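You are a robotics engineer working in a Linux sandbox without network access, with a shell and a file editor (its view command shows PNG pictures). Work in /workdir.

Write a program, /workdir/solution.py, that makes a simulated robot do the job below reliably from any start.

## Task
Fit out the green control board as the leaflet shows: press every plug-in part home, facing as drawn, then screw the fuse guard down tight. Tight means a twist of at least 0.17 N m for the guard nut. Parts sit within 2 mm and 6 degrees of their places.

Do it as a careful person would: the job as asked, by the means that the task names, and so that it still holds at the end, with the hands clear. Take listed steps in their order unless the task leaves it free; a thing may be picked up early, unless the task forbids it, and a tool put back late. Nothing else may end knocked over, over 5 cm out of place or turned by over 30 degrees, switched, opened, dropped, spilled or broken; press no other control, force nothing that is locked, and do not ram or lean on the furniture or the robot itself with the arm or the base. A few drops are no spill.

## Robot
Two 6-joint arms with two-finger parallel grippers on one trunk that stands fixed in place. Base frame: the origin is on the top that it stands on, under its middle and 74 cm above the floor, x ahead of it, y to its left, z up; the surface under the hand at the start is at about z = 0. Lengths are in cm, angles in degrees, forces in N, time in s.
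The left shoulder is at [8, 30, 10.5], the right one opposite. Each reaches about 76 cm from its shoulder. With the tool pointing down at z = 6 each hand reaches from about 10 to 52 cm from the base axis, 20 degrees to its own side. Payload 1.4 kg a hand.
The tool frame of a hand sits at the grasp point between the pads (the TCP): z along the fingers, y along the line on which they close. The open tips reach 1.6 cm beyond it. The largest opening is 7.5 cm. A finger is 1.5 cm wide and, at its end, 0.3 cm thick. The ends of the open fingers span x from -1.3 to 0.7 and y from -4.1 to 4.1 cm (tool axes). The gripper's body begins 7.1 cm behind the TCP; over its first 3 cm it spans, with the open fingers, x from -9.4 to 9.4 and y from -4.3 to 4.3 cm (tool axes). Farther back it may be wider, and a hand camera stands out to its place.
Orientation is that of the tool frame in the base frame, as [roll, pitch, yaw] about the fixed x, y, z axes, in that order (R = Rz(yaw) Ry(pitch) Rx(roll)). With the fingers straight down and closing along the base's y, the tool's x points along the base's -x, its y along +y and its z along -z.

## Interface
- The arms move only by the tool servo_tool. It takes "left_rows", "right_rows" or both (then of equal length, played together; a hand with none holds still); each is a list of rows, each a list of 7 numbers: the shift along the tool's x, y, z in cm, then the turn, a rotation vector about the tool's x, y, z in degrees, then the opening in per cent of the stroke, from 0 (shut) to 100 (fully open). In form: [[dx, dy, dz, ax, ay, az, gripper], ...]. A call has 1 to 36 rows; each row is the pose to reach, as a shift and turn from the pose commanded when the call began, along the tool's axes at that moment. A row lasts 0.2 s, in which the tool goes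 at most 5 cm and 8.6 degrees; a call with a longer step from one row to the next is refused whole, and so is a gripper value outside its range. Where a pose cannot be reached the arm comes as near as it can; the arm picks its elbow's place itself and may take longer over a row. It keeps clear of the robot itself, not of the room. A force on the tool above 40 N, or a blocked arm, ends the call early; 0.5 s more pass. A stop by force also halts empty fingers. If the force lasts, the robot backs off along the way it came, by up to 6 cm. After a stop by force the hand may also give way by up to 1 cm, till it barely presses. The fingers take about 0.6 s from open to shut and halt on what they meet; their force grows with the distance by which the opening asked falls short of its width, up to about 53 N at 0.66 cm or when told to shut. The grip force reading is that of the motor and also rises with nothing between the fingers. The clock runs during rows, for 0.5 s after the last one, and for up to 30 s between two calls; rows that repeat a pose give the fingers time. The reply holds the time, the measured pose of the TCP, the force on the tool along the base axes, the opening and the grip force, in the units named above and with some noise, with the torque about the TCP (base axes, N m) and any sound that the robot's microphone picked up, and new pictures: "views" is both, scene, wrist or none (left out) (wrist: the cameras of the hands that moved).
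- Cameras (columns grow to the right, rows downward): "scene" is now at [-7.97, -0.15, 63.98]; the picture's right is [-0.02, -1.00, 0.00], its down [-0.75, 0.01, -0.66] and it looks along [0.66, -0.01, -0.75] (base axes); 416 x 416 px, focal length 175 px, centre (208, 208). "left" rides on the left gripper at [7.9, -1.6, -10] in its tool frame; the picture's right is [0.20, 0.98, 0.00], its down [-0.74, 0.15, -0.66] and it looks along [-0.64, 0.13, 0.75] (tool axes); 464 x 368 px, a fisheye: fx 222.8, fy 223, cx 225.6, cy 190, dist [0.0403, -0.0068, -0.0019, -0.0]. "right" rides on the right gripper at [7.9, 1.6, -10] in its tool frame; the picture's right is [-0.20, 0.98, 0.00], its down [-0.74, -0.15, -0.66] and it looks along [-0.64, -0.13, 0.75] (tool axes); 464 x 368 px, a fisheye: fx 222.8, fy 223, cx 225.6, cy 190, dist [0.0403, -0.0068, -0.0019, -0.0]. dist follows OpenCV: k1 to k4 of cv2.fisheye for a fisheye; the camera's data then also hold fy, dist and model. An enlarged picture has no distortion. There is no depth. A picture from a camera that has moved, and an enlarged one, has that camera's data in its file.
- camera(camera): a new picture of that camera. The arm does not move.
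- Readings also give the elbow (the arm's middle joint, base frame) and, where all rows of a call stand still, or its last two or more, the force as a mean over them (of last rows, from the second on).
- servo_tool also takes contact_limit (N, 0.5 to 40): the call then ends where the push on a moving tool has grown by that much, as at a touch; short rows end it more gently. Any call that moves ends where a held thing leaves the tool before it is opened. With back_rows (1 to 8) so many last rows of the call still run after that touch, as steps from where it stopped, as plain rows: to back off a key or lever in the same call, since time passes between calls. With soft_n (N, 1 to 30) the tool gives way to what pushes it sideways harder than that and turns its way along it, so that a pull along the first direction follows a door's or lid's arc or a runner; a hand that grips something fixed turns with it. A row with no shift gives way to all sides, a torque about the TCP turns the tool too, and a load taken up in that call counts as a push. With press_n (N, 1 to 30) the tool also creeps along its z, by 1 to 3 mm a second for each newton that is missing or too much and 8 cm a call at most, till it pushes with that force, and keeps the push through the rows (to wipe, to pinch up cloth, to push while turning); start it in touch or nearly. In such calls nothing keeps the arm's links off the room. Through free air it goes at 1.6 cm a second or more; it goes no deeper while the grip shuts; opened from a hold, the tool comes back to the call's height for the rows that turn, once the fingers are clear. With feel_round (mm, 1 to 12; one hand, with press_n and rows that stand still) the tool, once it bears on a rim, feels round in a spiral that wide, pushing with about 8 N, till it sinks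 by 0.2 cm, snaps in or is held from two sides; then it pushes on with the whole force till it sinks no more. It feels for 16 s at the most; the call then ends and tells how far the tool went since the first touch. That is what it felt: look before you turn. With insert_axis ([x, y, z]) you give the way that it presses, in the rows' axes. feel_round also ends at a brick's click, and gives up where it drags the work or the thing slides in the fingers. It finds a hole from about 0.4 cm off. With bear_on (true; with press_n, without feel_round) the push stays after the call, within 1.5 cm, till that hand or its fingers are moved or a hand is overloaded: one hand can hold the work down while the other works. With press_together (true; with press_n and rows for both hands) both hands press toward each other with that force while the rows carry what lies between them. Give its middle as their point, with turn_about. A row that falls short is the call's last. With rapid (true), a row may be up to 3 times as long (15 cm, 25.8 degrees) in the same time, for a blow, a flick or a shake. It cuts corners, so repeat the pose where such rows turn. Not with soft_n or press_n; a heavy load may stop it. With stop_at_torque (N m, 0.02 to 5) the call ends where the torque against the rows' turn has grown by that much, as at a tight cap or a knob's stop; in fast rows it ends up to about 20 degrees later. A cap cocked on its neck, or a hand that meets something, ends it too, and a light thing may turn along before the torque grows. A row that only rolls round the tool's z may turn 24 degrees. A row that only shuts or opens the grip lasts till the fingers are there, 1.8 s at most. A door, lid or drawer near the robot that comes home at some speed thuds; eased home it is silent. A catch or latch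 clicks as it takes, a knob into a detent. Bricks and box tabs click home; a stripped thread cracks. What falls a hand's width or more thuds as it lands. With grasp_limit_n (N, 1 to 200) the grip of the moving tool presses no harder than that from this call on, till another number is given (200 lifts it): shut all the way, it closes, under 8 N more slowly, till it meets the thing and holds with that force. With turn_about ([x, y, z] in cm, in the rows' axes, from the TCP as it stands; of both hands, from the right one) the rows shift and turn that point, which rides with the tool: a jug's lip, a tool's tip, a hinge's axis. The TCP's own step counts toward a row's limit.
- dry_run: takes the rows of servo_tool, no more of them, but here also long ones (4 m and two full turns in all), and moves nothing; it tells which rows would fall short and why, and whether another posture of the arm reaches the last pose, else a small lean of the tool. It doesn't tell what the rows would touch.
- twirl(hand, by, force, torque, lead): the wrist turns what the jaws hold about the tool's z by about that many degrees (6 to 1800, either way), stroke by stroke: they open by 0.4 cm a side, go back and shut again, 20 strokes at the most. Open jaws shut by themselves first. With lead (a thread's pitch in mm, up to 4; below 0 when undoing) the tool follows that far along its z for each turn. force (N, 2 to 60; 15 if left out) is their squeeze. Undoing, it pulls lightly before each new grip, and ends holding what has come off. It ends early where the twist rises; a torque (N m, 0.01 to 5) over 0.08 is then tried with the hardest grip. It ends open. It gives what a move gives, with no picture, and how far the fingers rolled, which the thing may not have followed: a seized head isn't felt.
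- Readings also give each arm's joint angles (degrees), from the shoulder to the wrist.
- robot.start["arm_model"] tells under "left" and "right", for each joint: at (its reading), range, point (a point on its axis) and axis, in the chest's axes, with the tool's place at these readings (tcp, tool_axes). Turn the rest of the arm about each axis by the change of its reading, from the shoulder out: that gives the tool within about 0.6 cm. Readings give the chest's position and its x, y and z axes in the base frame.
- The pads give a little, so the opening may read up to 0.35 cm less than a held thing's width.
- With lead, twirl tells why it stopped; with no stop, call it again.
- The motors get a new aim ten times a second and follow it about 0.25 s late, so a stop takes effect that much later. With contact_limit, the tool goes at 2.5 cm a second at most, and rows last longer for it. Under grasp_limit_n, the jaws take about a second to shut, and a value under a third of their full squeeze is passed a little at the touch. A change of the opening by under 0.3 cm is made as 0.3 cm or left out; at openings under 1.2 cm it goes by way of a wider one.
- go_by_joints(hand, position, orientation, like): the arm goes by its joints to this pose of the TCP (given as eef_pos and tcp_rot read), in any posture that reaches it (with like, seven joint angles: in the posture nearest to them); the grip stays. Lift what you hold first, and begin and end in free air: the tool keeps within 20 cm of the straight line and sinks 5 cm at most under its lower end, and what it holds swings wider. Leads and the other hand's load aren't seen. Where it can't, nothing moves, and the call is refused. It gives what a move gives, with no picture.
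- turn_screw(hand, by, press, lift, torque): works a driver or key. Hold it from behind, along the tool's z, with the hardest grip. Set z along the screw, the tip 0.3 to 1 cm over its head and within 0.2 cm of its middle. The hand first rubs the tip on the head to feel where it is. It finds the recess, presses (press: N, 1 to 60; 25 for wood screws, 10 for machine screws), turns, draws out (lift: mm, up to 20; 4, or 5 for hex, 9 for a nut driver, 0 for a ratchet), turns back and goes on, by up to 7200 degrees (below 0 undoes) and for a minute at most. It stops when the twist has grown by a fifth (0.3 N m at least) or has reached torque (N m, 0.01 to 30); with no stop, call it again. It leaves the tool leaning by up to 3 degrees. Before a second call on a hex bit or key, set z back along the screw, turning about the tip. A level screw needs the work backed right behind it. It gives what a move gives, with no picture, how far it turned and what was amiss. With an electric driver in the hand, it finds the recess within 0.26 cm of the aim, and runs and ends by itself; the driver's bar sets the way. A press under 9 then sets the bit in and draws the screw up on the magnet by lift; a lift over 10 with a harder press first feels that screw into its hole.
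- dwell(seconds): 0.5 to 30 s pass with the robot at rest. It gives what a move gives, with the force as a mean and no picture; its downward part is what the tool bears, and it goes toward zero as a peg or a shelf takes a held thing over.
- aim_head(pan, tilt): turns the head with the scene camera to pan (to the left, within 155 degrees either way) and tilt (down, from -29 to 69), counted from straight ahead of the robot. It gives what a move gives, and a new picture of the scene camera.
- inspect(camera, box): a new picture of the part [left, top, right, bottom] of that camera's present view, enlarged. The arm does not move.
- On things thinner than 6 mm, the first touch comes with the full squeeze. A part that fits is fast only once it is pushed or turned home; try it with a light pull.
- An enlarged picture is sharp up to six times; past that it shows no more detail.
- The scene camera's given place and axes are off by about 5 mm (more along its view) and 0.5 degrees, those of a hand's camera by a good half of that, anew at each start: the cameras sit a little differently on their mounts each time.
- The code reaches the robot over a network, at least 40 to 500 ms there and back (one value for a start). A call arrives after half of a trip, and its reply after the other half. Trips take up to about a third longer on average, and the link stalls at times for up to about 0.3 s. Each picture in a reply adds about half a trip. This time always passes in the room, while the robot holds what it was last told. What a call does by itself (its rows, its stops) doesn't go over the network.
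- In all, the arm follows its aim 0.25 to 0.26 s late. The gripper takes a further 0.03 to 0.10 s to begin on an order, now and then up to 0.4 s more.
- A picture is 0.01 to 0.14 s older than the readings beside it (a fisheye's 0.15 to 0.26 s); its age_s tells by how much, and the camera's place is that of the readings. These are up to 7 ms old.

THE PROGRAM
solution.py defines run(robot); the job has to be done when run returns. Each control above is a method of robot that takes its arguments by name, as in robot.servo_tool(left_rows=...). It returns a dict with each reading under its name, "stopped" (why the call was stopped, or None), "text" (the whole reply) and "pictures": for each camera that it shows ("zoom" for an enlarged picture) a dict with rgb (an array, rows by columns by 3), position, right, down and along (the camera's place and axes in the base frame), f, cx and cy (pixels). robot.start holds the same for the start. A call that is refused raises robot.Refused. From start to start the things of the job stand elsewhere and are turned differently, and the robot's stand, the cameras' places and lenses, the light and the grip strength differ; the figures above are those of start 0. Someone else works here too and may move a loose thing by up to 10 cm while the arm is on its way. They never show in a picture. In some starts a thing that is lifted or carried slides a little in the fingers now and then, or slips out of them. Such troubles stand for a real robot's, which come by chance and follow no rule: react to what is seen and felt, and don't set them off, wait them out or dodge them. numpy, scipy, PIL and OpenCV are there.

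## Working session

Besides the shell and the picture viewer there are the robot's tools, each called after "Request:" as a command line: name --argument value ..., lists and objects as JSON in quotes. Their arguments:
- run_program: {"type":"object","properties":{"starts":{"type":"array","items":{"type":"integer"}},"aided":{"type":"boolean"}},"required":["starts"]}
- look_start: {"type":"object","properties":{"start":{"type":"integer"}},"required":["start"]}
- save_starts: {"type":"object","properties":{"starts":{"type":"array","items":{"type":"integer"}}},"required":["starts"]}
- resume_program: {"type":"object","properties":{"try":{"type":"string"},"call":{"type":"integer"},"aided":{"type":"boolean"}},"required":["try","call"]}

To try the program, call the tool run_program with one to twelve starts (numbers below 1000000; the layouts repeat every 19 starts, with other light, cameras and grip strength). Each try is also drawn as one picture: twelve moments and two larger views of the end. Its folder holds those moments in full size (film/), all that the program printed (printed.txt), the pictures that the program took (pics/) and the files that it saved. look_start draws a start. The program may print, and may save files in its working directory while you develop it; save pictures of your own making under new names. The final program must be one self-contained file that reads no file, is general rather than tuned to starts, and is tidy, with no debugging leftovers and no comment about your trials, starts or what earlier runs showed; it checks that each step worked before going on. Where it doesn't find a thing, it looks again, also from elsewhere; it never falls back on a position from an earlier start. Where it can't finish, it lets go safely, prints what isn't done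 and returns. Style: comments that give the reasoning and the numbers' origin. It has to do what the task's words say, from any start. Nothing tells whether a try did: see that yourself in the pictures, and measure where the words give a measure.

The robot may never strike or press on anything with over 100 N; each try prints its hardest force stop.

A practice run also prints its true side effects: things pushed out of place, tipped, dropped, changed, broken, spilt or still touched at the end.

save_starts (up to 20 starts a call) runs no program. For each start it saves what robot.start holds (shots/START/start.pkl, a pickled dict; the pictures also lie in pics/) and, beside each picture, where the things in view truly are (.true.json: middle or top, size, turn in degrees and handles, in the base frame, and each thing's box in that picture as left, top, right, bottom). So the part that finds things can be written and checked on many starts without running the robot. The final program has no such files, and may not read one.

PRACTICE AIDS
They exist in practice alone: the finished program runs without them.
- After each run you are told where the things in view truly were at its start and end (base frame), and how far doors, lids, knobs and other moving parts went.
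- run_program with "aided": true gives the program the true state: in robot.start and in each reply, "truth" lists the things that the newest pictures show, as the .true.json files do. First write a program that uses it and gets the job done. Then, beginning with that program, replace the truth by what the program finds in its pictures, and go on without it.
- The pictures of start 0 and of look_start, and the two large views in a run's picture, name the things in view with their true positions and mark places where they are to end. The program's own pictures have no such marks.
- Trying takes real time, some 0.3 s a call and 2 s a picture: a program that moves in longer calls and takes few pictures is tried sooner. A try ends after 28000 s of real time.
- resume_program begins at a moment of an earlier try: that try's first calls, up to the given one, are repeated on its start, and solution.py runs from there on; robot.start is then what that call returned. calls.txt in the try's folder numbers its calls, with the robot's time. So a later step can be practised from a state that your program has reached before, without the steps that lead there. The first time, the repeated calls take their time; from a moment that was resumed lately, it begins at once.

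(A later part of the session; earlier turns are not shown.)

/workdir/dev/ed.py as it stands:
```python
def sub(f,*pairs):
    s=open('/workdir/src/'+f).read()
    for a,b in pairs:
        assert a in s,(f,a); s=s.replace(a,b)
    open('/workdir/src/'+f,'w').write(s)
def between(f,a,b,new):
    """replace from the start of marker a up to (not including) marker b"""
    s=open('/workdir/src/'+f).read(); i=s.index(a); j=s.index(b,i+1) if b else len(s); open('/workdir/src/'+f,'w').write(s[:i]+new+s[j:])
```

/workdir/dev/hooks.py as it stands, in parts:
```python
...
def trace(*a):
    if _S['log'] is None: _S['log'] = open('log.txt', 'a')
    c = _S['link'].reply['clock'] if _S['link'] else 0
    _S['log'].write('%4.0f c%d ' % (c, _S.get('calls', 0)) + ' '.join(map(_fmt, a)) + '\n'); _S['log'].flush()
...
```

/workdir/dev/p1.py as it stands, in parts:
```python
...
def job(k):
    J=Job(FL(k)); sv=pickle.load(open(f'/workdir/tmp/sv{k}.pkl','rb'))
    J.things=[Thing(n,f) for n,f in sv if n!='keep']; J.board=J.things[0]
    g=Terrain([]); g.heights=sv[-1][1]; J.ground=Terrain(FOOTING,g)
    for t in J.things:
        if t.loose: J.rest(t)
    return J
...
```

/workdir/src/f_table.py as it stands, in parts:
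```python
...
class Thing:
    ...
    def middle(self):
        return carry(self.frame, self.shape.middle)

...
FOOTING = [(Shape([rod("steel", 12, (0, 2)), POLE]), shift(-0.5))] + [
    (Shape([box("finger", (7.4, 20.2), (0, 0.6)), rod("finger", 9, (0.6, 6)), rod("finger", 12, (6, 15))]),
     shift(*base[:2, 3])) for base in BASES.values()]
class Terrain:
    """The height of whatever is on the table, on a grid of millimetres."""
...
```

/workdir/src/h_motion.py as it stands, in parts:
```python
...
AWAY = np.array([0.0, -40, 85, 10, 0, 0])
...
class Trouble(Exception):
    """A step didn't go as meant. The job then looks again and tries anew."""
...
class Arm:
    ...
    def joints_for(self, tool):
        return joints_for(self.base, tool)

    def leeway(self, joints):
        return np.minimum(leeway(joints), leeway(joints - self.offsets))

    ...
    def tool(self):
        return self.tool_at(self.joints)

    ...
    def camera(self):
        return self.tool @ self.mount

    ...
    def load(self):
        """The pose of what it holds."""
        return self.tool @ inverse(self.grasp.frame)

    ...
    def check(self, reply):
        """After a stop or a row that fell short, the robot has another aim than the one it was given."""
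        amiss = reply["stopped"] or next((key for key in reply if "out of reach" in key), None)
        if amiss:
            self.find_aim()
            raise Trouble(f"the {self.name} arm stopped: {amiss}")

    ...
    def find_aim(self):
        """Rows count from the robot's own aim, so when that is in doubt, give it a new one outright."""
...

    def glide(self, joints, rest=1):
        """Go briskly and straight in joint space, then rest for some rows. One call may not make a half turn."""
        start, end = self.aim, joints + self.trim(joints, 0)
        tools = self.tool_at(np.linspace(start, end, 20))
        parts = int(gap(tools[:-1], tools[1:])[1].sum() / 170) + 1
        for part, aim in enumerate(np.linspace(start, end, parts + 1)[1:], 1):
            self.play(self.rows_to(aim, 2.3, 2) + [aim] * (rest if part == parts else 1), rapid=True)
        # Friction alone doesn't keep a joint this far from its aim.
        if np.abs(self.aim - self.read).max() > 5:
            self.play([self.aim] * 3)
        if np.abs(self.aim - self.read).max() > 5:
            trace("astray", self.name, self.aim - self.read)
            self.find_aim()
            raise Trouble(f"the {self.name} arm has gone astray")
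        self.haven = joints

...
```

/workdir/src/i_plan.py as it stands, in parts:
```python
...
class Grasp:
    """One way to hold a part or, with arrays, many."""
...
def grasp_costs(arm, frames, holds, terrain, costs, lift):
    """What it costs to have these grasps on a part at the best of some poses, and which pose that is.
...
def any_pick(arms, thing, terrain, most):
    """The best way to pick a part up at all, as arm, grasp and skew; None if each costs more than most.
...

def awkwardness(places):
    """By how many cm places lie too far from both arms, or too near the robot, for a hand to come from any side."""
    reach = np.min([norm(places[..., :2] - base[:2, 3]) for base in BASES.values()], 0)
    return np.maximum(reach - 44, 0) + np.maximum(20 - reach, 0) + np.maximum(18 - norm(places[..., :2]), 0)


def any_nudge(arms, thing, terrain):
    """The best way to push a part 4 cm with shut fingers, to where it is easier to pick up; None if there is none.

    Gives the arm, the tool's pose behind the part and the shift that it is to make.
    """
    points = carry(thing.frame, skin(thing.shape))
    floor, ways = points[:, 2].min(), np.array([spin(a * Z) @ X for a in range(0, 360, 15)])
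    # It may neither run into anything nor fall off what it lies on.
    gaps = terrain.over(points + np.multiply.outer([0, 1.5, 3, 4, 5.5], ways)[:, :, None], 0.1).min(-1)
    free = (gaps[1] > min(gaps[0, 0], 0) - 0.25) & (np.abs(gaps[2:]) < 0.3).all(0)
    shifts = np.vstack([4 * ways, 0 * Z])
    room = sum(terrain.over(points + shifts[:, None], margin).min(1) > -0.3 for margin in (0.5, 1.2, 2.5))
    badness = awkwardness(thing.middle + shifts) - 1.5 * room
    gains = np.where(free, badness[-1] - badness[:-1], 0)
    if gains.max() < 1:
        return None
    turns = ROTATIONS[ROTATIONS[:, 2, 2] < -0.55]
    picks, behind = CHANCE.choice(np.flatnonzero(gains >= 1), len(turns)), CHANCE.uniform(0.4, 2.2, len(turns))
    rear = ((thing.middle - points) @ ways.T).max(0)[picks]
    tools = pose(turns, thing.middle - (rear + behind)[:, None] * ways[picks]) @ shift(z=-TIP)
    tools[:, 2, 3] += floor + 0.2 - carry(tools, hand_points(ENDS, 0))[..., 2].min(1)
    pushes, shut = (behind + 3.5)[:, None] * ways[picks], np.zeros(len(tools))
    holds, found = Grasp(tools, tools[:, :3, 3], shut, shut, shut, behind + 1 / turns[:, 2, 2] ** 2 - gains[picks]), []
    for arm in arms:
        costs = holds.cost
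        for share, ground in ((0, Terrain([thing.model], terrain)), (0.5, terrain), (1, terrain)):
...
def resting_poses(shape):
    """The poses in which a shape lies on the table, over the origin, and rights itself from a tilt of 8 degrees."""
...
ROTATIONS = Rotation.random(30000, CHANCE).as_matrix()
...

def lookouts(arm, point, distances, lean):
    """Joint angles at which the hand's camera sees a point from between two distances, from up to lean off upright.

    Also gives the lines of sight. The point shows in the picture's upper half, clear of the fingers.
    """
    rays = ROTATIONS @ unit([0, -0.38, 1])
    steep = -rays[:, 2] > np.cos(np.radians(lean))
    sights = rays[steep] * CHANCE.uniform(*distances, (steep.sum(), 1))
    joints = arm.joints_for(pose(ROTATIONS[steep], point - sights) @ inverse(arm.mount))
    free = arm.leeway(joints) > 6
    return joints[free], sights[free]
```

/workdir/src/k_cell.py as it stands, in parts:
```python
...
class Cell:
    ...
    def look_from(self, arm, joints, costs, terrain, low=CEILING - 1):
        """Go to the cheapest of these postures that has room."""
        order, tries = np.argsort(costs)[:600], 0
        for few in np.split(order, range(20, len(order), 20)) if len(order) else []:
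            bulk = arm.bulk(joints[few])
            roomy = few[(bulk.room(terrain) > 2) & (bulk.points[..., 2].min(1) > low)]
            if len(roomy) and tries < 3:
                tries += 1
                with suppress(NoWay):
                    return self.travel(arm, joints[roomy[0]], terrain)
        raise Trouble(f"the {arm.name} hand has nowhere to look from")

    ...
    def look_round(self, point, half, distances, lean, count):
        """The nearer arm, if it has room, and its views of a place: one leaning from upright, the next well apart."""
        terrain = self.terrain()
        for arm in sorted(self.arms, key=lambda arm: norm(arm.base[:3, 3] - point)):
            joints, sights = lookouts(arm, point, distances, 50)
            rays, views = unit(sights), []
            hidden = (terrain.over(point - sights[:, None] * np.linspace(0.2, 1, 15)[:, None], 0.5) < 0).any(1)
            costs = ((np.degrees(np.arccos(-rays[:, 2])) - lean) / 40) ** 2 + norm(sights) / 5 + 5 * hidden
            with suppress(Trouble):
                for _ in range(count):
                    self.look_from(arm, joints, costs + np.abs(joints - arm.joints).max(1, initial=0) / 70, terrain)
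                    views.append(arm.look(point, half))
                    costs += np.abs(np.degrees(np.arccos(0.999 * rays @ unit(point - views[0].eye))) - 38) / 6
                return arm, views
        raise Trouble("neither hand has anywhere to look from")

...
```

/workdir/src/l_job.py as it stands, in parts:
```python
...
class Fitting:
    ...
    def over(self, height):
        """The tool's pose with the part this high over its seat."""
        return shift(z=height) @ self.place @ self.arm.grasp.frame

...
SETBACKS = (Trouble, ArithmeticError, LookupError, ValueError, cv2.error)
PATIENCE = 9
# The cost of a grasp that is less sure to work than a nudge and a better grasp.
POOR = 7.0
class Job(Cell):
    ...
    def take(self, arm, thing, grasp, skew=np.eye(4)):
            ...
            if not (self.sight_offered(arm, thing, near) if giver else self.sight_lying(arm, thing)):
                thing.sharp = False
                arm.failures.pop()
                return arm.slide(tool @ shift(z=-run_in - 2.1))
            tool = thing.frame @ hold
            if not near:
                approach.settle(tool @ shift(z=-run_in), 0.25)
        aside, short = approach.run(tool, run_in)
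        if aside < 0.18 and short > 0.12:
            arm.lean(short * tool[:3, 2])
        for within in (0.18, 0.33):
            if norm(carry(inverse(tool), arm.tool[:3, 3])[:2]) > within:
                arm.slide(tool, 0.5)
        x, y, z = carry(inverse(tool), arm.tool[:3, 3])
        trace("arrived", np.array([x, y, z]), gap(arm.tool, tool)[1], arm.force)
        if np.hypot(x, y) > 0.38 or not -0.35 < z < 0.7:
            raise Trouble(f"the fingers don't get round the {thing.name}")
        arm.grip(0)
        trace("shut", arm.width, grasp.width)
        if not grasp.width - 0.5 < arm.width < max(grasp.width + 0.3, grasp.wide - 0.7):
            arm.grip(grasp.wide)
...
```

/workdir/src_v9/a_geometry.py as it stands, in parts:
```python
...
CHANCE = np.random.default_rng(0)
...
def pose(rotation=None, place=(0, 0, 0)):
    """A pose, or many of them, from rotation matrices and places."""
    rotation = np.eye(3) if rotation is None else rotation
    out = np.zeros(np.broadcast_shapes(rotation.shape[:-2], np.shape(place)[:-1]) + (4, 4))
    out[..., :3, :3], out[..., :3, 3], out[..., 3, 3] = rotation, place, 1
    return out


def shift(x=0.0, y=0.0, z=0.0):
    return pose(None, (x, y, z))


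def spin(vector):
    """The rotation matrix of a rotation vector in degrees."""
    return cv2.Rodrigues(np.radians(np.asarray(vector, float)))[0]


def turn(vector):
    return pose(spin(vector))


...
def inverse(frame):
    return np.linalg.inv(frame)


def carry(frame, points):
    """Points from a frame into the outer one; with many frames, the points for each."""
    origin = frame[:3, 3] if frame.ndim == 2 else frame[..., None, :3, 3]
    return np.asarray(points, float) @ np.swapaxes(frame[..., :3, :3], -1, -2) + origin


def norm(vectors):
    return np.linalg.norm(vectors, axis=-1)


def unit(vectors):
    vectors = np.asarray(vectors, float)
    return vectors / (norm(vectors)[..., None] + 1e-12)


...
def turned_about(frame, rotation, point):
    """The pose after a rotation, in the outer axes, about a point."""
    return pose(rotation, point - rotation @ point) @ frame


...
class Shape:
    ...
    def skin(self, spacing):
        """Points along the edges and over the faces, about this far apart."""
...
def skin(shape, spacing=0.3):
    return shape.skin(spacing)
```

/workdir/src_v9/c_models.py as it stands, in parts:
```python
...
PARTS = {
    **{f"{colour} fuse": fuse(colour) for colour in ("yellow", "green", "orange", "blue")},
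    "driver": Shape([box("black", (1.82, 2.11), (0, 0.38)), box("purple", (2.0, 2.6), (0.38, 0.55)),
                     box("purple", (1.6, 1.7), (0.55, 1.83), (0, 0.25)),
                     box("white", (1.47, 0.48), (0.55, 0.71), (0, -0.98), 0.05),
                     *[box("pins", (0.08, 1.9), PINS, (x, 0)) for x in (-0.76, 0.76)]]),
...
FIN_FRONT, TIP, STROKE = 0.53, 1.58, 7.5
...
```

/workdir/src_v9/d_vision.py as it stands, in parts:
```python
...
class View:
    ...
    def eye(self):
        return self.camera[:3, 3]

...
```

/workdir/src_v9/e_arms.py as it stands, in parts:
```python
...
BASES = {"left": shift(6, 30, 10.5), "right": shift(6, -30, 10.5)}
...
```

```bash
cd /workdir; X=' go |plan|scan|run ' ./F 028_start161 1755 2262 | cut -c1-150 | grep -av 'survey' | tail -90
```

```text
1801 #283 examine nut sup 0.79 merit 4.20
1801 #284 tray sup 0.84
1801 #285 follow nut sup 0.78 merit 4.23
1801 any pick nut 7.00 inf
1801 any pick nut 7.00 inf
1801 any pick nut inf inf
1801 any pick nut inf inf
1801 TROUBLE there is no room to pick up the nut
1801 STEP nut 3
1850 #289 examine nut sup 0.75 merit 4.00
1850 #290 tray sup 0.79
1850 #291 follow nut sup 0.75 merit 4.00
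1850 any pick nut 7.00 inf
1850 any pick nut 7.00 inf
1850 any pick nut inf inf
1850 any pick nut inf inf
1850 TROUBLE there is no room to pick up the nut
1850 STEP nut 4
1902 #295 examine nut sup 0.81 merit 4.52
1902 #296 tray sup 0.86
1902 #297 follow nut sup 0.81 merit 4.52
1902 any pick nut 7.00 inf
1902 any pick nut 7.00 inf
1902 any pick nut inf inf
1902 any pick nut inf inf
1902 TROUBLE there is no room to pick up the nut
1902 STEP nut 5
1954 #301 examine nut sup 0.74 merit 4.37
1954 #302 tray sup 0.78
1954 #303 follow nut sup 0.76 merit 4.40
1954 any pick nut 7.00 inf
1954 any pick nut 7.00 inf
1954 any pick nut inf inf
1954 any pick nut inf inf
1954 TROUBLE there is no room to pick up the nut
1954 STEP nut 6
2006 #307 examine nut sup 0.79 merit 4.53
2006 #308 tray sup 0.86
2006 #309 follow nut sup 0.78 merit 4.53
2006 any pick nut 7.00 inf
2006 any pick nut 7.00 inf
2006 any pick nut inf 12.14
2006 anyhow nut right 8.04 [-17. 0. 0.] 0.70
2038 #310 follow nut sup 0.71 merit 3.54
2038 sighted [0.24 2.72]
2041 #311 follow nut sup 0.73 merit 3.34
2041 sighted [0.1 0.34]
2046 arrived [ 0.11 0.03 -0.02] 0.11 [-1.9 0.1 -0.2]
2047 STOPPED stopped in row 1 (right hand): the held thing left the tool; the commanded pose is now the measured one he 
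2047 KEY stopped in row 1 (right hand) the held thing left the tool; the commanded pose is now the measured one
2048 TROUBLE the right arm stopped: stopped in row 1 (right hand): the held thing left the tool; the commanded pose is n
2048 STEP nut 7
2076 #315 examine nut sup 0.39 merit -1.10
2076 TROUBLE there is no nut where one seemed to be
2076 STEP nut 8
2156 #328 examine nut sup 0.33 merit -0.11
2167 #330 examine nut sup 0.76 merit 4.62
2167 #331 follow nut sup 0.77 merit 4.59
2167 any pick nut 7.00 inf
2167 any pick nut 7.00 inf
2167 nudge nut right [ 12.53 -30.31 0.78] [ 13.54 -27.8 1.67] [-0.64 0.03 -0.77] [-0. -4.93 0. ]
2198 #332 follow nut sup 0.72 merit 3.73
2198 sighted [0.33 0.85]
2209 nudged [ 0.18 0.04 -0.17] [ 1.8 0.1 -0.9]
2225 #333 examine nut sup 0.85 merit 5.03
2225 #334 follow nut sup 0.86 merit 5.03
2225 any pick nut 7.00 inf
2225 any pick nut 7.00 inf
2225 nudge nut right [ 11.67 -34.12 0.78] [ 11.38 -36.78 1.64] [-0.62 0.3 -0.73] [2.44 4.23 0. ]
2254 KEY right hand out of reach, approached as far as the arm can row 3 (row 3: the arm would meet the robot's body; s
2255 TROUBLE the right arm stopped: right hand out of reach, approached as far as the arm can
2262 END real 3161.07 cpu 467.41
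```

```bash
cd /workdir/dev; python show.py 028_start168 61 66 72 78 x0.5; cp ../tmp/a.png ../tmp/b.png; python show.py 028_start161 283 310 315 330 333 x0.5; cd ..; X=' go |plan|scan|run ' ./F 028_start168 480 820 | cut -c1-130 | grep -av survey | head -24; X=' go |plan|scan|run ' ./F 028_start161 1640 1760 | cut -c1-130 | grep -av survey | tail -12
```

```text
 484 #95 examine green fuse sup 0.49 merit 2.62
 484 far 0.46 2.62 0.48 2.62
 484 again 0.46 2.62 0.48 2.68
 484 #96 follow green fuse sup 0.46 merit 2.62
 484 any pick green fuse 7.00 inf
 484 any pick green fuse 7.00 inf
 484 any pick green fuse inf inf
 484 any pick green fuse inf inf
 484 TROUBLE there is no room to pick up the green fuse
 484 STEP green fuse 2
 529 #100 examine green fuse sup 0.46 merit 2.45
 529 far 0.47 2.50 0.45 2.29
 529 again 0.47 2.50 0.45 2.44
 529 #101 follow green fuse sup 0.47 merit 2.50
 529 any pick green fuse 7.00 inf
 529 any pick green fuse 7.00 inf
 529 any pick green fuse inf inf
 529 any pick green fuse inf inf
 529 TROUBLE there is no room to pick up the green fuse
 529 STEP green fuse 3
 573 #105 examine green fuse sup 0.47 merit 1.55
 573 #106 follow green fuse sup 0.50 merit 1.85
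 573 any pick green fuse 7.00 inf
 573 any pick green fuse 7.00 inf
1703 any pick nut inf inf
1703 TROUBLE there is no room to pick up the nut
1703 STEP nut 1
1753 #277 examine nut sup 0.79 merit 4.31
1753 #278 tray sup 0.85
1753 #279 follow nut sup 0.78 merit 4.31
1753 any pick nut 7.00 inf
1753 any pick nut 7.00 inf
1753 any pick nut inf inf
1753 any pick nut inf inf
1753 TROUBLE there is no room to pick up the nut
1753 STEP nut 2
```

View /workdir/tmp/b.png

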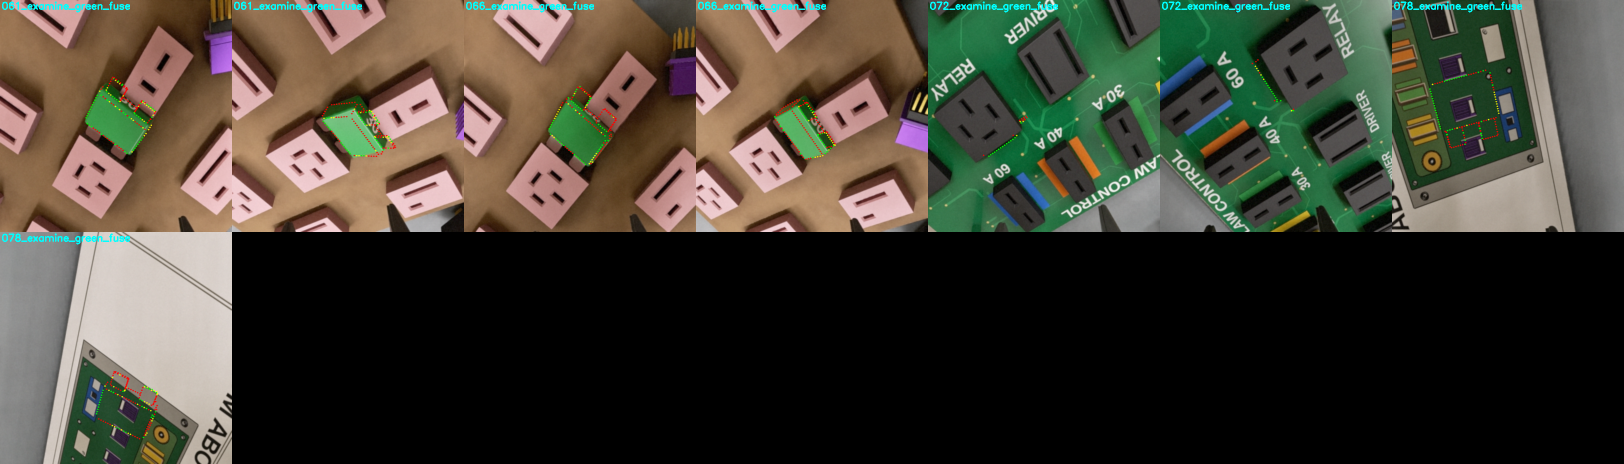

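View /workdir/tmp/a.png

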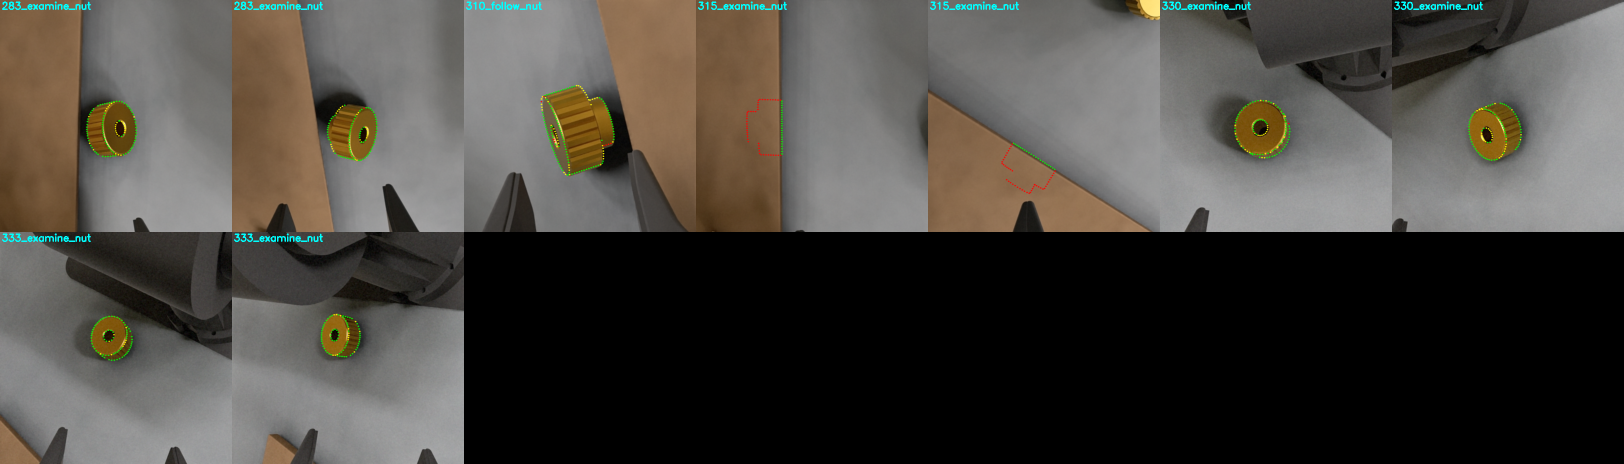

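```bash
cd /workdir; for r in 028_start161 028_start162; do grep -a -n -B5 -A1 'astray \|force on the tool passed\|no free way' runs/$r/log.txt | grep -av 'facings\|survey\|candidate\|KEY\|--' | cut -c1-170; echo; done | head -70
```

```text
316- 355 c193 chain 4.77 left w 2.9 dip 1.0 z [ 1.  -0.  -0.2] right w 0.9 dip 1.6 z [ 0.  -0.3 -1. ]
317- 355 c193 go left 2 [-51.    40.22  51.04  81.17 -29.4  -65.77]
319- 360 c196   #77 follow orange fuse sup 0.81 merit 4.94
320- 360 c196 in hand [-0.    0.01 -0.  ] [ 0.45 -0.56  0.17]
321: 360 c196 TROUBLE the right arm has no free way
322- 360 c196 STEP orange fuse 1
494- 578 c307 far 0.38 1.74 0.54 2.40
496- 578 c307   #120 follow driver sup 0.54 merit 2.40
497- 578 c307 sighted [0.59 2.23]
498- 583 c308 run right 1.9 aside 1.04 short 1.12 ang 2.56
499: 586 c310 STOPPED stopped in row 7 (right hand): the force on the tool passed its limit at 40 N (the readings are from after the stop); the commanded pose is now the 
500-chest axes: [[1.0, 0.0, 0.0], [0.0, 1.0, 0.0], [0.0, 0.0, 1.0]]
501-head pan, tilt: [0.0, 57.9]
502-stops so far: 1, the hardest at 40 N
503:stopped in row 7 (right hand): the force on the tool passed its limit at 40 N (the readings are from after the stop); the commanded pose is now the measured one
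505- 587 c311 found aim right [ 0.2   0.04  0.04 -0.23 -0.03  0.11] [-0.4 -1.8 -0.1]
506: 587 c311 TROUBLE the right arm stopped: stopped in row 7 (right hand): the force on the tool passed its limit at 40 N (the readings are from after the stop); the com
507- 587 c311 STEP driver 1
508- 592 c314 plan driver left 0.0 0.4 right inf 0.8
509- 592 c314 chain 4.81 left w 2.6 dip 1.6 z [-0.1  0.   1. ] right w 1.6 dip 1.0 z [ 0.   0.3 -1. ]
510- 592 c314 go right 1 [  0. -40.  85.  10.   0.   0.]
511- 596 c315 go left 1 [-31.73  -7.37 132.45 -49.2  -49.86 -19.03]
512: 599 c317 astray left [-6.43  4.07 -1.77 -2.88 -2.43 -0.39]
513- 600 c318 found aim left [ 0.03  0.02 -0.05 -0.01 -0.13 -0.05] [-0.1 -0.6  0.7]

1298-1400 c757 rest relay 0.16 -0.42
1299-1400 c757 plan relay left 0.4 0.5 right 0.4 2.1
1300-1400 c757 chain 4.97 right w 2.8 dip 1.6 z [-0.3  0.   1. ] left w 2.8 dip 1.3 z [ 0.  0. -1.]
1301-1400 c757 go left 1 [  0. -40.  85.  10.   0.   0.]
1302-1407 c758 go right 1 [48.57 26.61 68.31 74.37 -9.39 42.72]
1303:1412 c760 astray right [-1.35  2.15 -5.07  1.79 -1.82  0.51]
1304-1412 c761 found aim right [-0.    0.05 -0.01  0.04 -0.09  0.11] [ 0.8 -0.7 -0.5]
2040-2345 c1246   #393 follow nut sup 0.65 merit 4.37
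2041-2345 c1246 in hand [-0.14  0.    0.24] [-0.02 -0.58  0.48]
2042-2345 c1246 plan nut left 0.0 0.7 right inf 2.1
2043-2345 c1246 chain 0.66 left w 2.2 dip 1.3 z [-0.1  0.2 -1. ]
2044-2345 c1246 go right 1 [  0. -40.  85.  10.   0.   0.]
2045:2350 c1248 astray right [ 4.21  0.98 -0.9  -0.02 -5.54 -3.11]
2046-2351 c1249 found aim right [-0.07  0.    0.   -0.01  0.06  0.04] [ 1.2 -0.1 -0.6]
```

```bash
cd /workdir; python - <<'E'
import pickle,numpy as np
np.set_printoptions(precision=1,suppress=True,linewidth=200)
R=[]
with open('runs/028_start162/rec.pkl','rb') as f:
    while True:
        try: R.append(pickle.load(f))
        except EOFError: break
P=[d for k,d in R if k=='play']
r=[(i,d) for i,d in enumerate(P) if d['hand']=='right']
bad=[n for n,(i,d) in enumerate(r) if np.abs(d['aim']-d['read']).max()>4.9 and d['n']==3]
for b in bad:
    for i,d in r[max(b-9,0):b+1]: print(i,d['n'],d['aim'].round(),d['aim']-d['read'])
    print()
E
sed -n '2022,2040p' runs/028_start162/log.txt | grep -av facings | cut -c1-120
```

```text
437 7 [ 77.  24.  74.  82.  11. -99.] [-0.8 -1.2 -3.6  1.9  0.5 -0.1]
438 3 [ 78.  13.  77.  80.  10. -99.] [-0.9 -0.4 -1.3 -0.  -0.1 -0.1]
439 10 [41.  4. 87. 70. 21. -5.] [-1.4 -0.7 -1.1 -1.   1.5  0.6]
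440 9 [ 4. -4. 97. 59. 33. 88.] [-0.2 -0.5 -0.2 -2.2  1.9  2.3]
441 7 [ 4.  8. 97. 59. 33. 88.] [-0.1  0.8 -0.3 -1.7  1.6  1.9]
446 1 [ 4.  8. 97. 59. 33. 88.] [ 0.   0.8 -0.4 -1.5  1.6  1.8]
447 7 [ 1.  3. 92. 70. 33. 82.] [-0.7 -0.8 -2.7  0.6  1.9 -0.2]
448 16 [ -0. -40.  85.  10.   2.   3.] [-0.4 -0.3 -0.1 -2.8 -1.3  0.1]
484 13 [48. 26. 68. 75. -7. 46.] [-1.4  2.2 -5.1  1.8 -1.8  0.6]
485 3 [48. 26. 68. 75. -7. 46.] [-1.4  2.1 -5.1  1.8 -1.8  0.5]

822 10 [50. 28. 76. 76. -0. 65.] [-0.6  2.1 -2.1 -0.2 -1.1 -0.7]
823 14 [49. 29. 79. 71. -1. 65.] [-0.6  2.3 -2.2  0.  -1.2 -0.7]
824 1 [49. 29. 79. 71. -1. 65.] [-0.6  2.4 -2.4  0.2 -1.3 -0.6]
825 7 [49. 23. 74. 79. -1. 65.] [-0.5 -0.7 -4.5  2.1 -1.1 -0.4]
826 3 [50. 12. 79. 76.  0. 65.] [ 0.1  0.3 -1.8 -0.1 -0.1  0. ]
827 13 [ 33. -18. 144. -50.  50.  28.] [-0.1  0.8 -1.2 -2.7  0.2 -0.4]
833 1 [ 33. -18. 144. -50.  50.  28.] [ 0.1  1.2 -1.5 -2.4  0.1 -0.3]
834 7 [ 25. -25. 151. -52.  58.  32.] [ 0.4  1.6 -0.8 -1.9 -0.   0.2]
835 11 [ -0. -40.  85.  10.   2.   3.] [ 4.1  0.9 -0.8 -0.2 -5.5 -3.1]
836 3 [ -0. -40.  85.  10.   2.   3.] [ 4.2  1.  -0.9 -0.  -5.5 -3.1]

2332 c1237   #387 fingers of right sup 0.76
2332 c1237   #388 fingers of left sup 0.52
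2332 c1237 offered [-0.16  0.07  0.03] 2
2332 c1237   #389 follow nut sup 0.68 merit 4.51
2332 c1237 sighted [0.13 2.32]
2335 c1238 run left 0.0 aside 0.25 short 0.11 ang 0.30
2338 c1239 run left 0.0 aside 0.16 short -0.03 ang 0.37
2338 c1241   #390 fingers of right sup 0.77
2338 c1241   #391 fingers of left sup 0.47
2338 c1241 offered [-0.13  0.13  0.01] 2
2338 c1241   #392 follow nut sup 0.69 merit 4.14
2338 c1241 sighted [0.06 1.34]
2341 c1242 run left 2.2 aside 0.13 short -0.08 ang 0.33
2341 c1242 arrived [ 0.06 -0.11  0.09] 0.33 [-2.1  1.  -0.7]
2342 c1243 shut 2.18 2.25
2345 c1246   #393 follow nut sup 0.65 merit 4.37
```

```bash
cd /workdir/dev; cat > /tmp/t3.py <<'E'
from p1 import *
J=job(10); T=Terrain(FOOTING); arm=J.arms[1]
R=np.array([spin(a*Z)@spin(l*Y)@spin(180*Y) for a in range(0,360,30) for l in (0,15,-15,30,-30)])
print('   ',*['%3d'%y for y in range(10,-71,-3)])
for x in range(30,-7,-3):
    row=[]
    for y in range(10,-71,-3):
        tools=pose(R,np.tile([x,y,0.25],(len(R),1)))@shift(z=-TIP); z=np.zeros(len(R))
        h=Grasp(tools,tools[:,:3,3],z+2.5,z+3.4,z+1,z)
        c=np.minimum(*[grasp_costs(a,np.eye(4)[None],h,T,z[None],3)[0] for a in J.arms])
        row.append(np.isfinite(c).reshape(2,6,5).any((0,2)).sum())
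    print('%3d'%x,*['%3s'%(v if v<6 else '.') for v in row])
E
PYTHONPATH=.:$PYTHONPATH python /tmp/t3.py
```

```text
     10   7   4   1  -2  -5  -8 -11 -14 -17 -20 -23 -26 -29 -32 -35 -38 -41 -44 -47 -50 -53 -56 -59 -62 -65 -68
 30   .   .   .   .   .   .   .   .   .   .   .   .   .   .   .   .   .   .   .   .   .   .   .   .   .   .   .
 27   .   .   .   .   .   .   .   .   .   .   .   .   .   .   .   .   .   .   .   .   .   .   .   .   .   .   .
 24   .   .   .   .   .   .   .   .   .   .   .   .   .   .   .   .   .   .   .   .   .   .   .   .   .   .   .
 21   .   .   .   .   .   .   .   .   .   .   .   .   4   3   3   .   .   .   .   .   .   .   .   .   .   .   .
 18   .   .   .   .   .   .   .   .   .   .   5   3   2   1   2   2   3   .   .   .   .   .   .   .   .   .   .
 15   .   .   .   .   .   .   .   .   .   5   2   1   0   0   0   0   2   3   .   .   .   .   .   .   .   .   .
 12   .   .   .   4   4   .   .   .   .   3   1   0   0   0   0   0   0   1   4   .   .   .   .   .   .   .   .
  9   .   3   2   2   2   3   3   .   5   2   0   0   0   0   0   0   0   0   2   .   .   .   .   .   .   .   .
  6   3   1   0   0   0   0   2   3   4   3   0   0   0   0   0   0   0   0   3   .   .   .   .   .   .   .   .
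  3   2   0   0   0   0   0   0   2   4   2   0   0   0   0   0   0   0   0   2   .   .   .   .   .   .   .   .
  0   1   0   0   0   0   0   0   2   3   3   1   0   0   0   0   0   0   1   4   .   .   .   .   .   .   .   .
 -3   1   0   0   0   0   0   0   1   2   3   2   1   0   0   0   0   1   2   5   5   .   .   .   .   .   .   .
 -6   1   0   0   0   0   0   0   1   1   2   1   1   0   0   0   1   1   3   4   4   .   .   .   .   .   .   .
```

```bash
cd /workdir/dev; cat > /tmp/e.py <<'E'
from ed import *
between('i_plan.py','def awkwardness(','    turns = ROTATIONS[ROTATIONS[:, 2, 2] < -0.55]','''def awkwardness(places):
    """By how many cm places lie too far from both arms, or too near the robot, for a hand to come from any side."""
    reach = np.min([norm(places[..., :2] - base[:2, 3]) for base in BASES.values()], 0)
    return np.maximum(reach - 46, 0) + np.maximum(18 - reach, 0) + np.maximum(15 - norm(places[..., :2]), 0)


def any_nudge(arms, thing, terrain):
    """The best way to push a part 4 cm with shut fingers, toward where it is easier to pick up; None if there is none.

    Gives the arm, the tool's pose behind the part and the shift that it is to make.
    """
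    points, lengths = carry(thing.frame, skin(thing.shape)), np.arange(0, 12, 1.5)[:, None]
    floor, ways = points[:, 2].min(), np.array([spin(a * Z) @ X for a in np.arange(0, 360, 7.5)])
    ahead = points + (lengths[..., None] * ways)[:, :, None]
    # It may graze things, but neither run into them nor fall off what it lies on.
    gaps = terrain.over(ahead, -0.3).min(-1)
    free = np.cumprod((gaps > np.minimum(gaps[0], 0) - 0.3) & (terrain.over(ahead, 0.1).min(-1) < 0.5), 0)
    room = sum(terrain.over(ahead, margin).min(-1) > -0.3 for margin in (0.5, 1.2, 2.5))
    badness = awkwardness(ahead.mean(2)) - 1.5 * room
    # A way that only pays after several pushes counts for less.
    gains = (free * (badness[0] - badness))[3:] * np.sqrt(lengths[3] / lengths[3:])
    gains = gains.max(0) + np.minimum(gains[0], 0)
    if gains.max() < 0.5:
        return None
''')
sub('i_plan.py',('np.flatnonzero(gains >= 1)','np.flatnonzero(gains >= 0.5)'))
between('i_plan.py','def lookouts(',None,'''def lookouts(arm, point, distances, lean, anywhere=False):
    """Joint angles at which the hand's camera sees a point from between two distances, from up to lean off upright.

    Also gives the lines of sight. The point shows clear of the fingers, in the middle of the picture's upper half or
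    anywhere in that.
    """
    shown = unit([0, -0.38, 1] + anywhere * CHANCE.uniform(-1, 1, (len(ROTATIONS), 3)) * [0.55, 0.22, 0])
    rays = (ROTATIONS @ shown[..., None])[..., 0]
    steep = -rays[:, 2] > np.cos(np.radians(lean))
    sights = rays[steep] * CHANCE.uniform(*distances, (steep.sum(), 1))
    joints = arm.joints_for(pose(ROTATIONS[steep], point - sights) @ inverse(arm.mount))
    free = arm.leeway(joints) > 6
    return joints[free], sights[free]
''')
sub('k_cell.py',('''        """The nearer arm, if it has room, and its views of a place: one leaning from upright, the next well apart."""
        terrain = self.terrain()
        for arm in sorted(self.arms, key=lambda arm: norm(arm.base[:3, 3] - point)):
            joints, sights = lookouts(arm, point, distances, 50)
''','''        """The nearer arm, if it has room, and its views of a place: one leaning from upright, the next well apart."""
        terrain, arms = self.terrain(), sorted(self.arms, key=lambda arm: norm(arm.base[:3, 3] - point))
        for more, arm in ((more, arm) for more in (0, 1, 2) for arm in arms):
            joints, sights = lookouts(arm, point, distances + more * np.array([-2, 4]), 50 + 5 * more, more > 0)
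'''),('np.argsort(costs)[:600]','np.argsort(costs)[:1200]'))
sub('l_job.py',('''        if aside < 0.18 and short > 0.12:
''','''        if aside > 1 or short > 0.55:
            raise Trouble(f"the fingers have met something by the {thing.name}")
        if aside < 0.18 and short > 0.12:
'''),('''        for within in (0.18, 0.33):
            if norm(carry(inverse(tool), arm.tool[:3, 3])[:2]) > within:
''','''        for least, most in ((0.18, 1.0), (0.33, 0.65)):
            if least < norm(carry(inverse(tool), arm.tool[:3, 3])[:2]) < most:
'''),('PATIENCE = 9','PATIENCE = 14'))
sub('h_motion.py',('''        """After a stop or a row that fell short, the robot has another aim than the one it was given."""
        amiss = reply["stopped"] or next((key for key in reply if "out of reach" in key), None)
        if amiss:
            self.find_aim()
''','''        """After a row that fell short the arm has another aim than the one it was given, and after a stop both have."""
        amiss = reply["stopped"] or next((key for key in reply if "out of reach" in key), None)
        if amiss:
            self.find_aim()
            if reply["stopped"]:
                self.other.find_aim()
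'''),('''    def glide(self, joints, rest=1):''','''    def glide(self, joints, rest=1, again=True):'''),
('''            trace("astray", self.name, self.aim - self.read)
            self.find_aim()
            raise Trouble(f"the {self.name} arm has gone astray")
''','''            trace("astray", self.name, self.aim - self.read, self.force)
            again &= norm(self.force) < 10
            self.find_aim()
            if not again:
                raise Trouble(f"the {self.name} arm has gone astray")
            self.glide(joints, rest, False)
'''))
E
PYTHONPATH=.:$PYTHONPATH python /tmp/e.py; cat > p7.py <<'E'
# offline: awkward places -> looks, nudges, picks
from p1 import *
import time
class A(Arm):
    joints=property(lambda s:s._j); width=property(lambda s:3.0)
    def look(s,p,h):
        class V: eye=s.camera[:3,3]
        return V
    def glide(s,j,rest=1): s._j=j
def sim(J,t):
    out=[]
    for n in range(7):
        try: J.look_round(t.middle,5,(19,28),0,2)
        except Trouble: out.append('NOLOOK'); break
        T=J.terrain(t)
        if any_pick(J.arms,t,T,POOR): out.append('pick'); break
        w=any_nudge(J.arms,t,T)
        if not w:
            out.append('poor' if any_pick(J.arms,t,T,99) else 'STUCK'); break
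        t.frame=shift(*3.7*unit(w[2]))@turned_about(t.frame,spin(rng.normal()*20*Z),t.middle); out.append('(%.0f,%.0f)'%tuple(t.middle[:2]))
    return out
rng=np.random.default_rng(int(sys.argv[1]))
J=job(10); J.ground=Terrain(FOOTING)
for a in J.arms: a.__class__=A; a._j=AWAY.copy(); a.opening=3.0
names=['blue fuse','driver','relay','arming plug','radio','processor','nut','standoff']
for i in range(int(sys.argv[2])):
    kind=i%4; a=np.radians(rng.uniform(-100,100))
    p=np.array([6,-30])+rng.uniform(8,13)*np.array([np.cos(a),np.sin(a)]) if kind<2 else rng.uniform(7.5,11)*np.array([np.cos(a),np.sin(a)]) if kind==2 else np.array([6,-30])+rng.uniform(54,62)*np.array([np.cos(a/2),np.sin(a/2)])
    n=names[rng.integers(8)]; r=resting_poses(PARTS[n]); t=Thing(n,shift(*p)@turn(rng.uniform(0,360)*Z)@r[rng.integers(len(r))])
    if J.ground.over(carry(t.frame,skin(t.shape)),0.1).min()<-0.05: continue
    J.things=[t]; t0=time.time(); print(kind,n,p.round(),*sim(J,t),'%.0fs'%(time.time()-t0),flush=True)
E
(python p7.py 1 24 > ../tmp/o1.txt 2>&1 & python p7.py 2 24 > ../tmp/o2.txt 2>&1; wait); cat ../tmp/o1.txt ../tmp/o2.txt | sort
```

```text
0 arming plug [  5. -42.] pick 1s
0 arming plug [ 12. -37.] pick 3s
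0 arming plug [ 18. -25.] pick 1s
0 blue fuse [ 19. -29.] pick 3s
0 radio [ 15. -33.] pick 5s
0 radio [ 16. -23.] pick 1s
0 relay [ 16. -38.] pick 1s
0 standoff [ 17. -24.] pick 3s
1 arming plug [  8. -18.] pick 0s
1 arming plug [ 14. -31.] (15,-35) pick 7s
1 arming plug [ 17. -29.] pick 3s
1 blue fuse [ 14. -37.] (14,-41) pick 5s
1 nut [ 18. -31.] pick 1s
1 processor [ 15. -35.] pick 4s
1 processor [ 17. -30.] (20,-28) pick 8s
1 radio [ 12. -35.] (11,-39) pick 9s
1 radio [ 13. -24.] pick 4s
1 relay [ 14. -36.] pick 13s
1 standoff [ 17. -26.] pick 1s
2 arming plug [ -1. -10.] (-4,-11) (-8,-12) (-12,-13) poor 30s
2 blue fuse [2. 9.] pick 0s
2 driver [ 9. -6.] pick 1s
2 driver [9. 2.] pick 0s
2 nut [10.  3.] pick 1s
2 nut [7. 1.] pick 5s
2 radio [ 6. -7.] pick 0s
2 radio [ 7. -8.] pick 2s
2 relay [ 7. -7.] pick 1s
2 relay [-1.  9.] pick 3s
2 standoff [ 8. -1.] pick 3s
3 arming plug [ 61. -28.] pick 0s
3 blue fuse [ 64. -48.] (62,-44) pick 7s
3 nut [ 53. -60.] pick 0s
3 nut [ 60. -11.] pick 1s
3 nut [ 62. -41.] pick 0s
3 nut [56. -5.] pick 1s
3 radio [ 65. -42.] pick 1s
3 radio [56. -6.] pick 0s
3 standoff [ 48. -65.] pick 1s
3 standoff [ 59. -57.] pick 1s
3 standoff [ 65. -37.] pick 1s
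3 standoff [62. -7.] pick 1s
```

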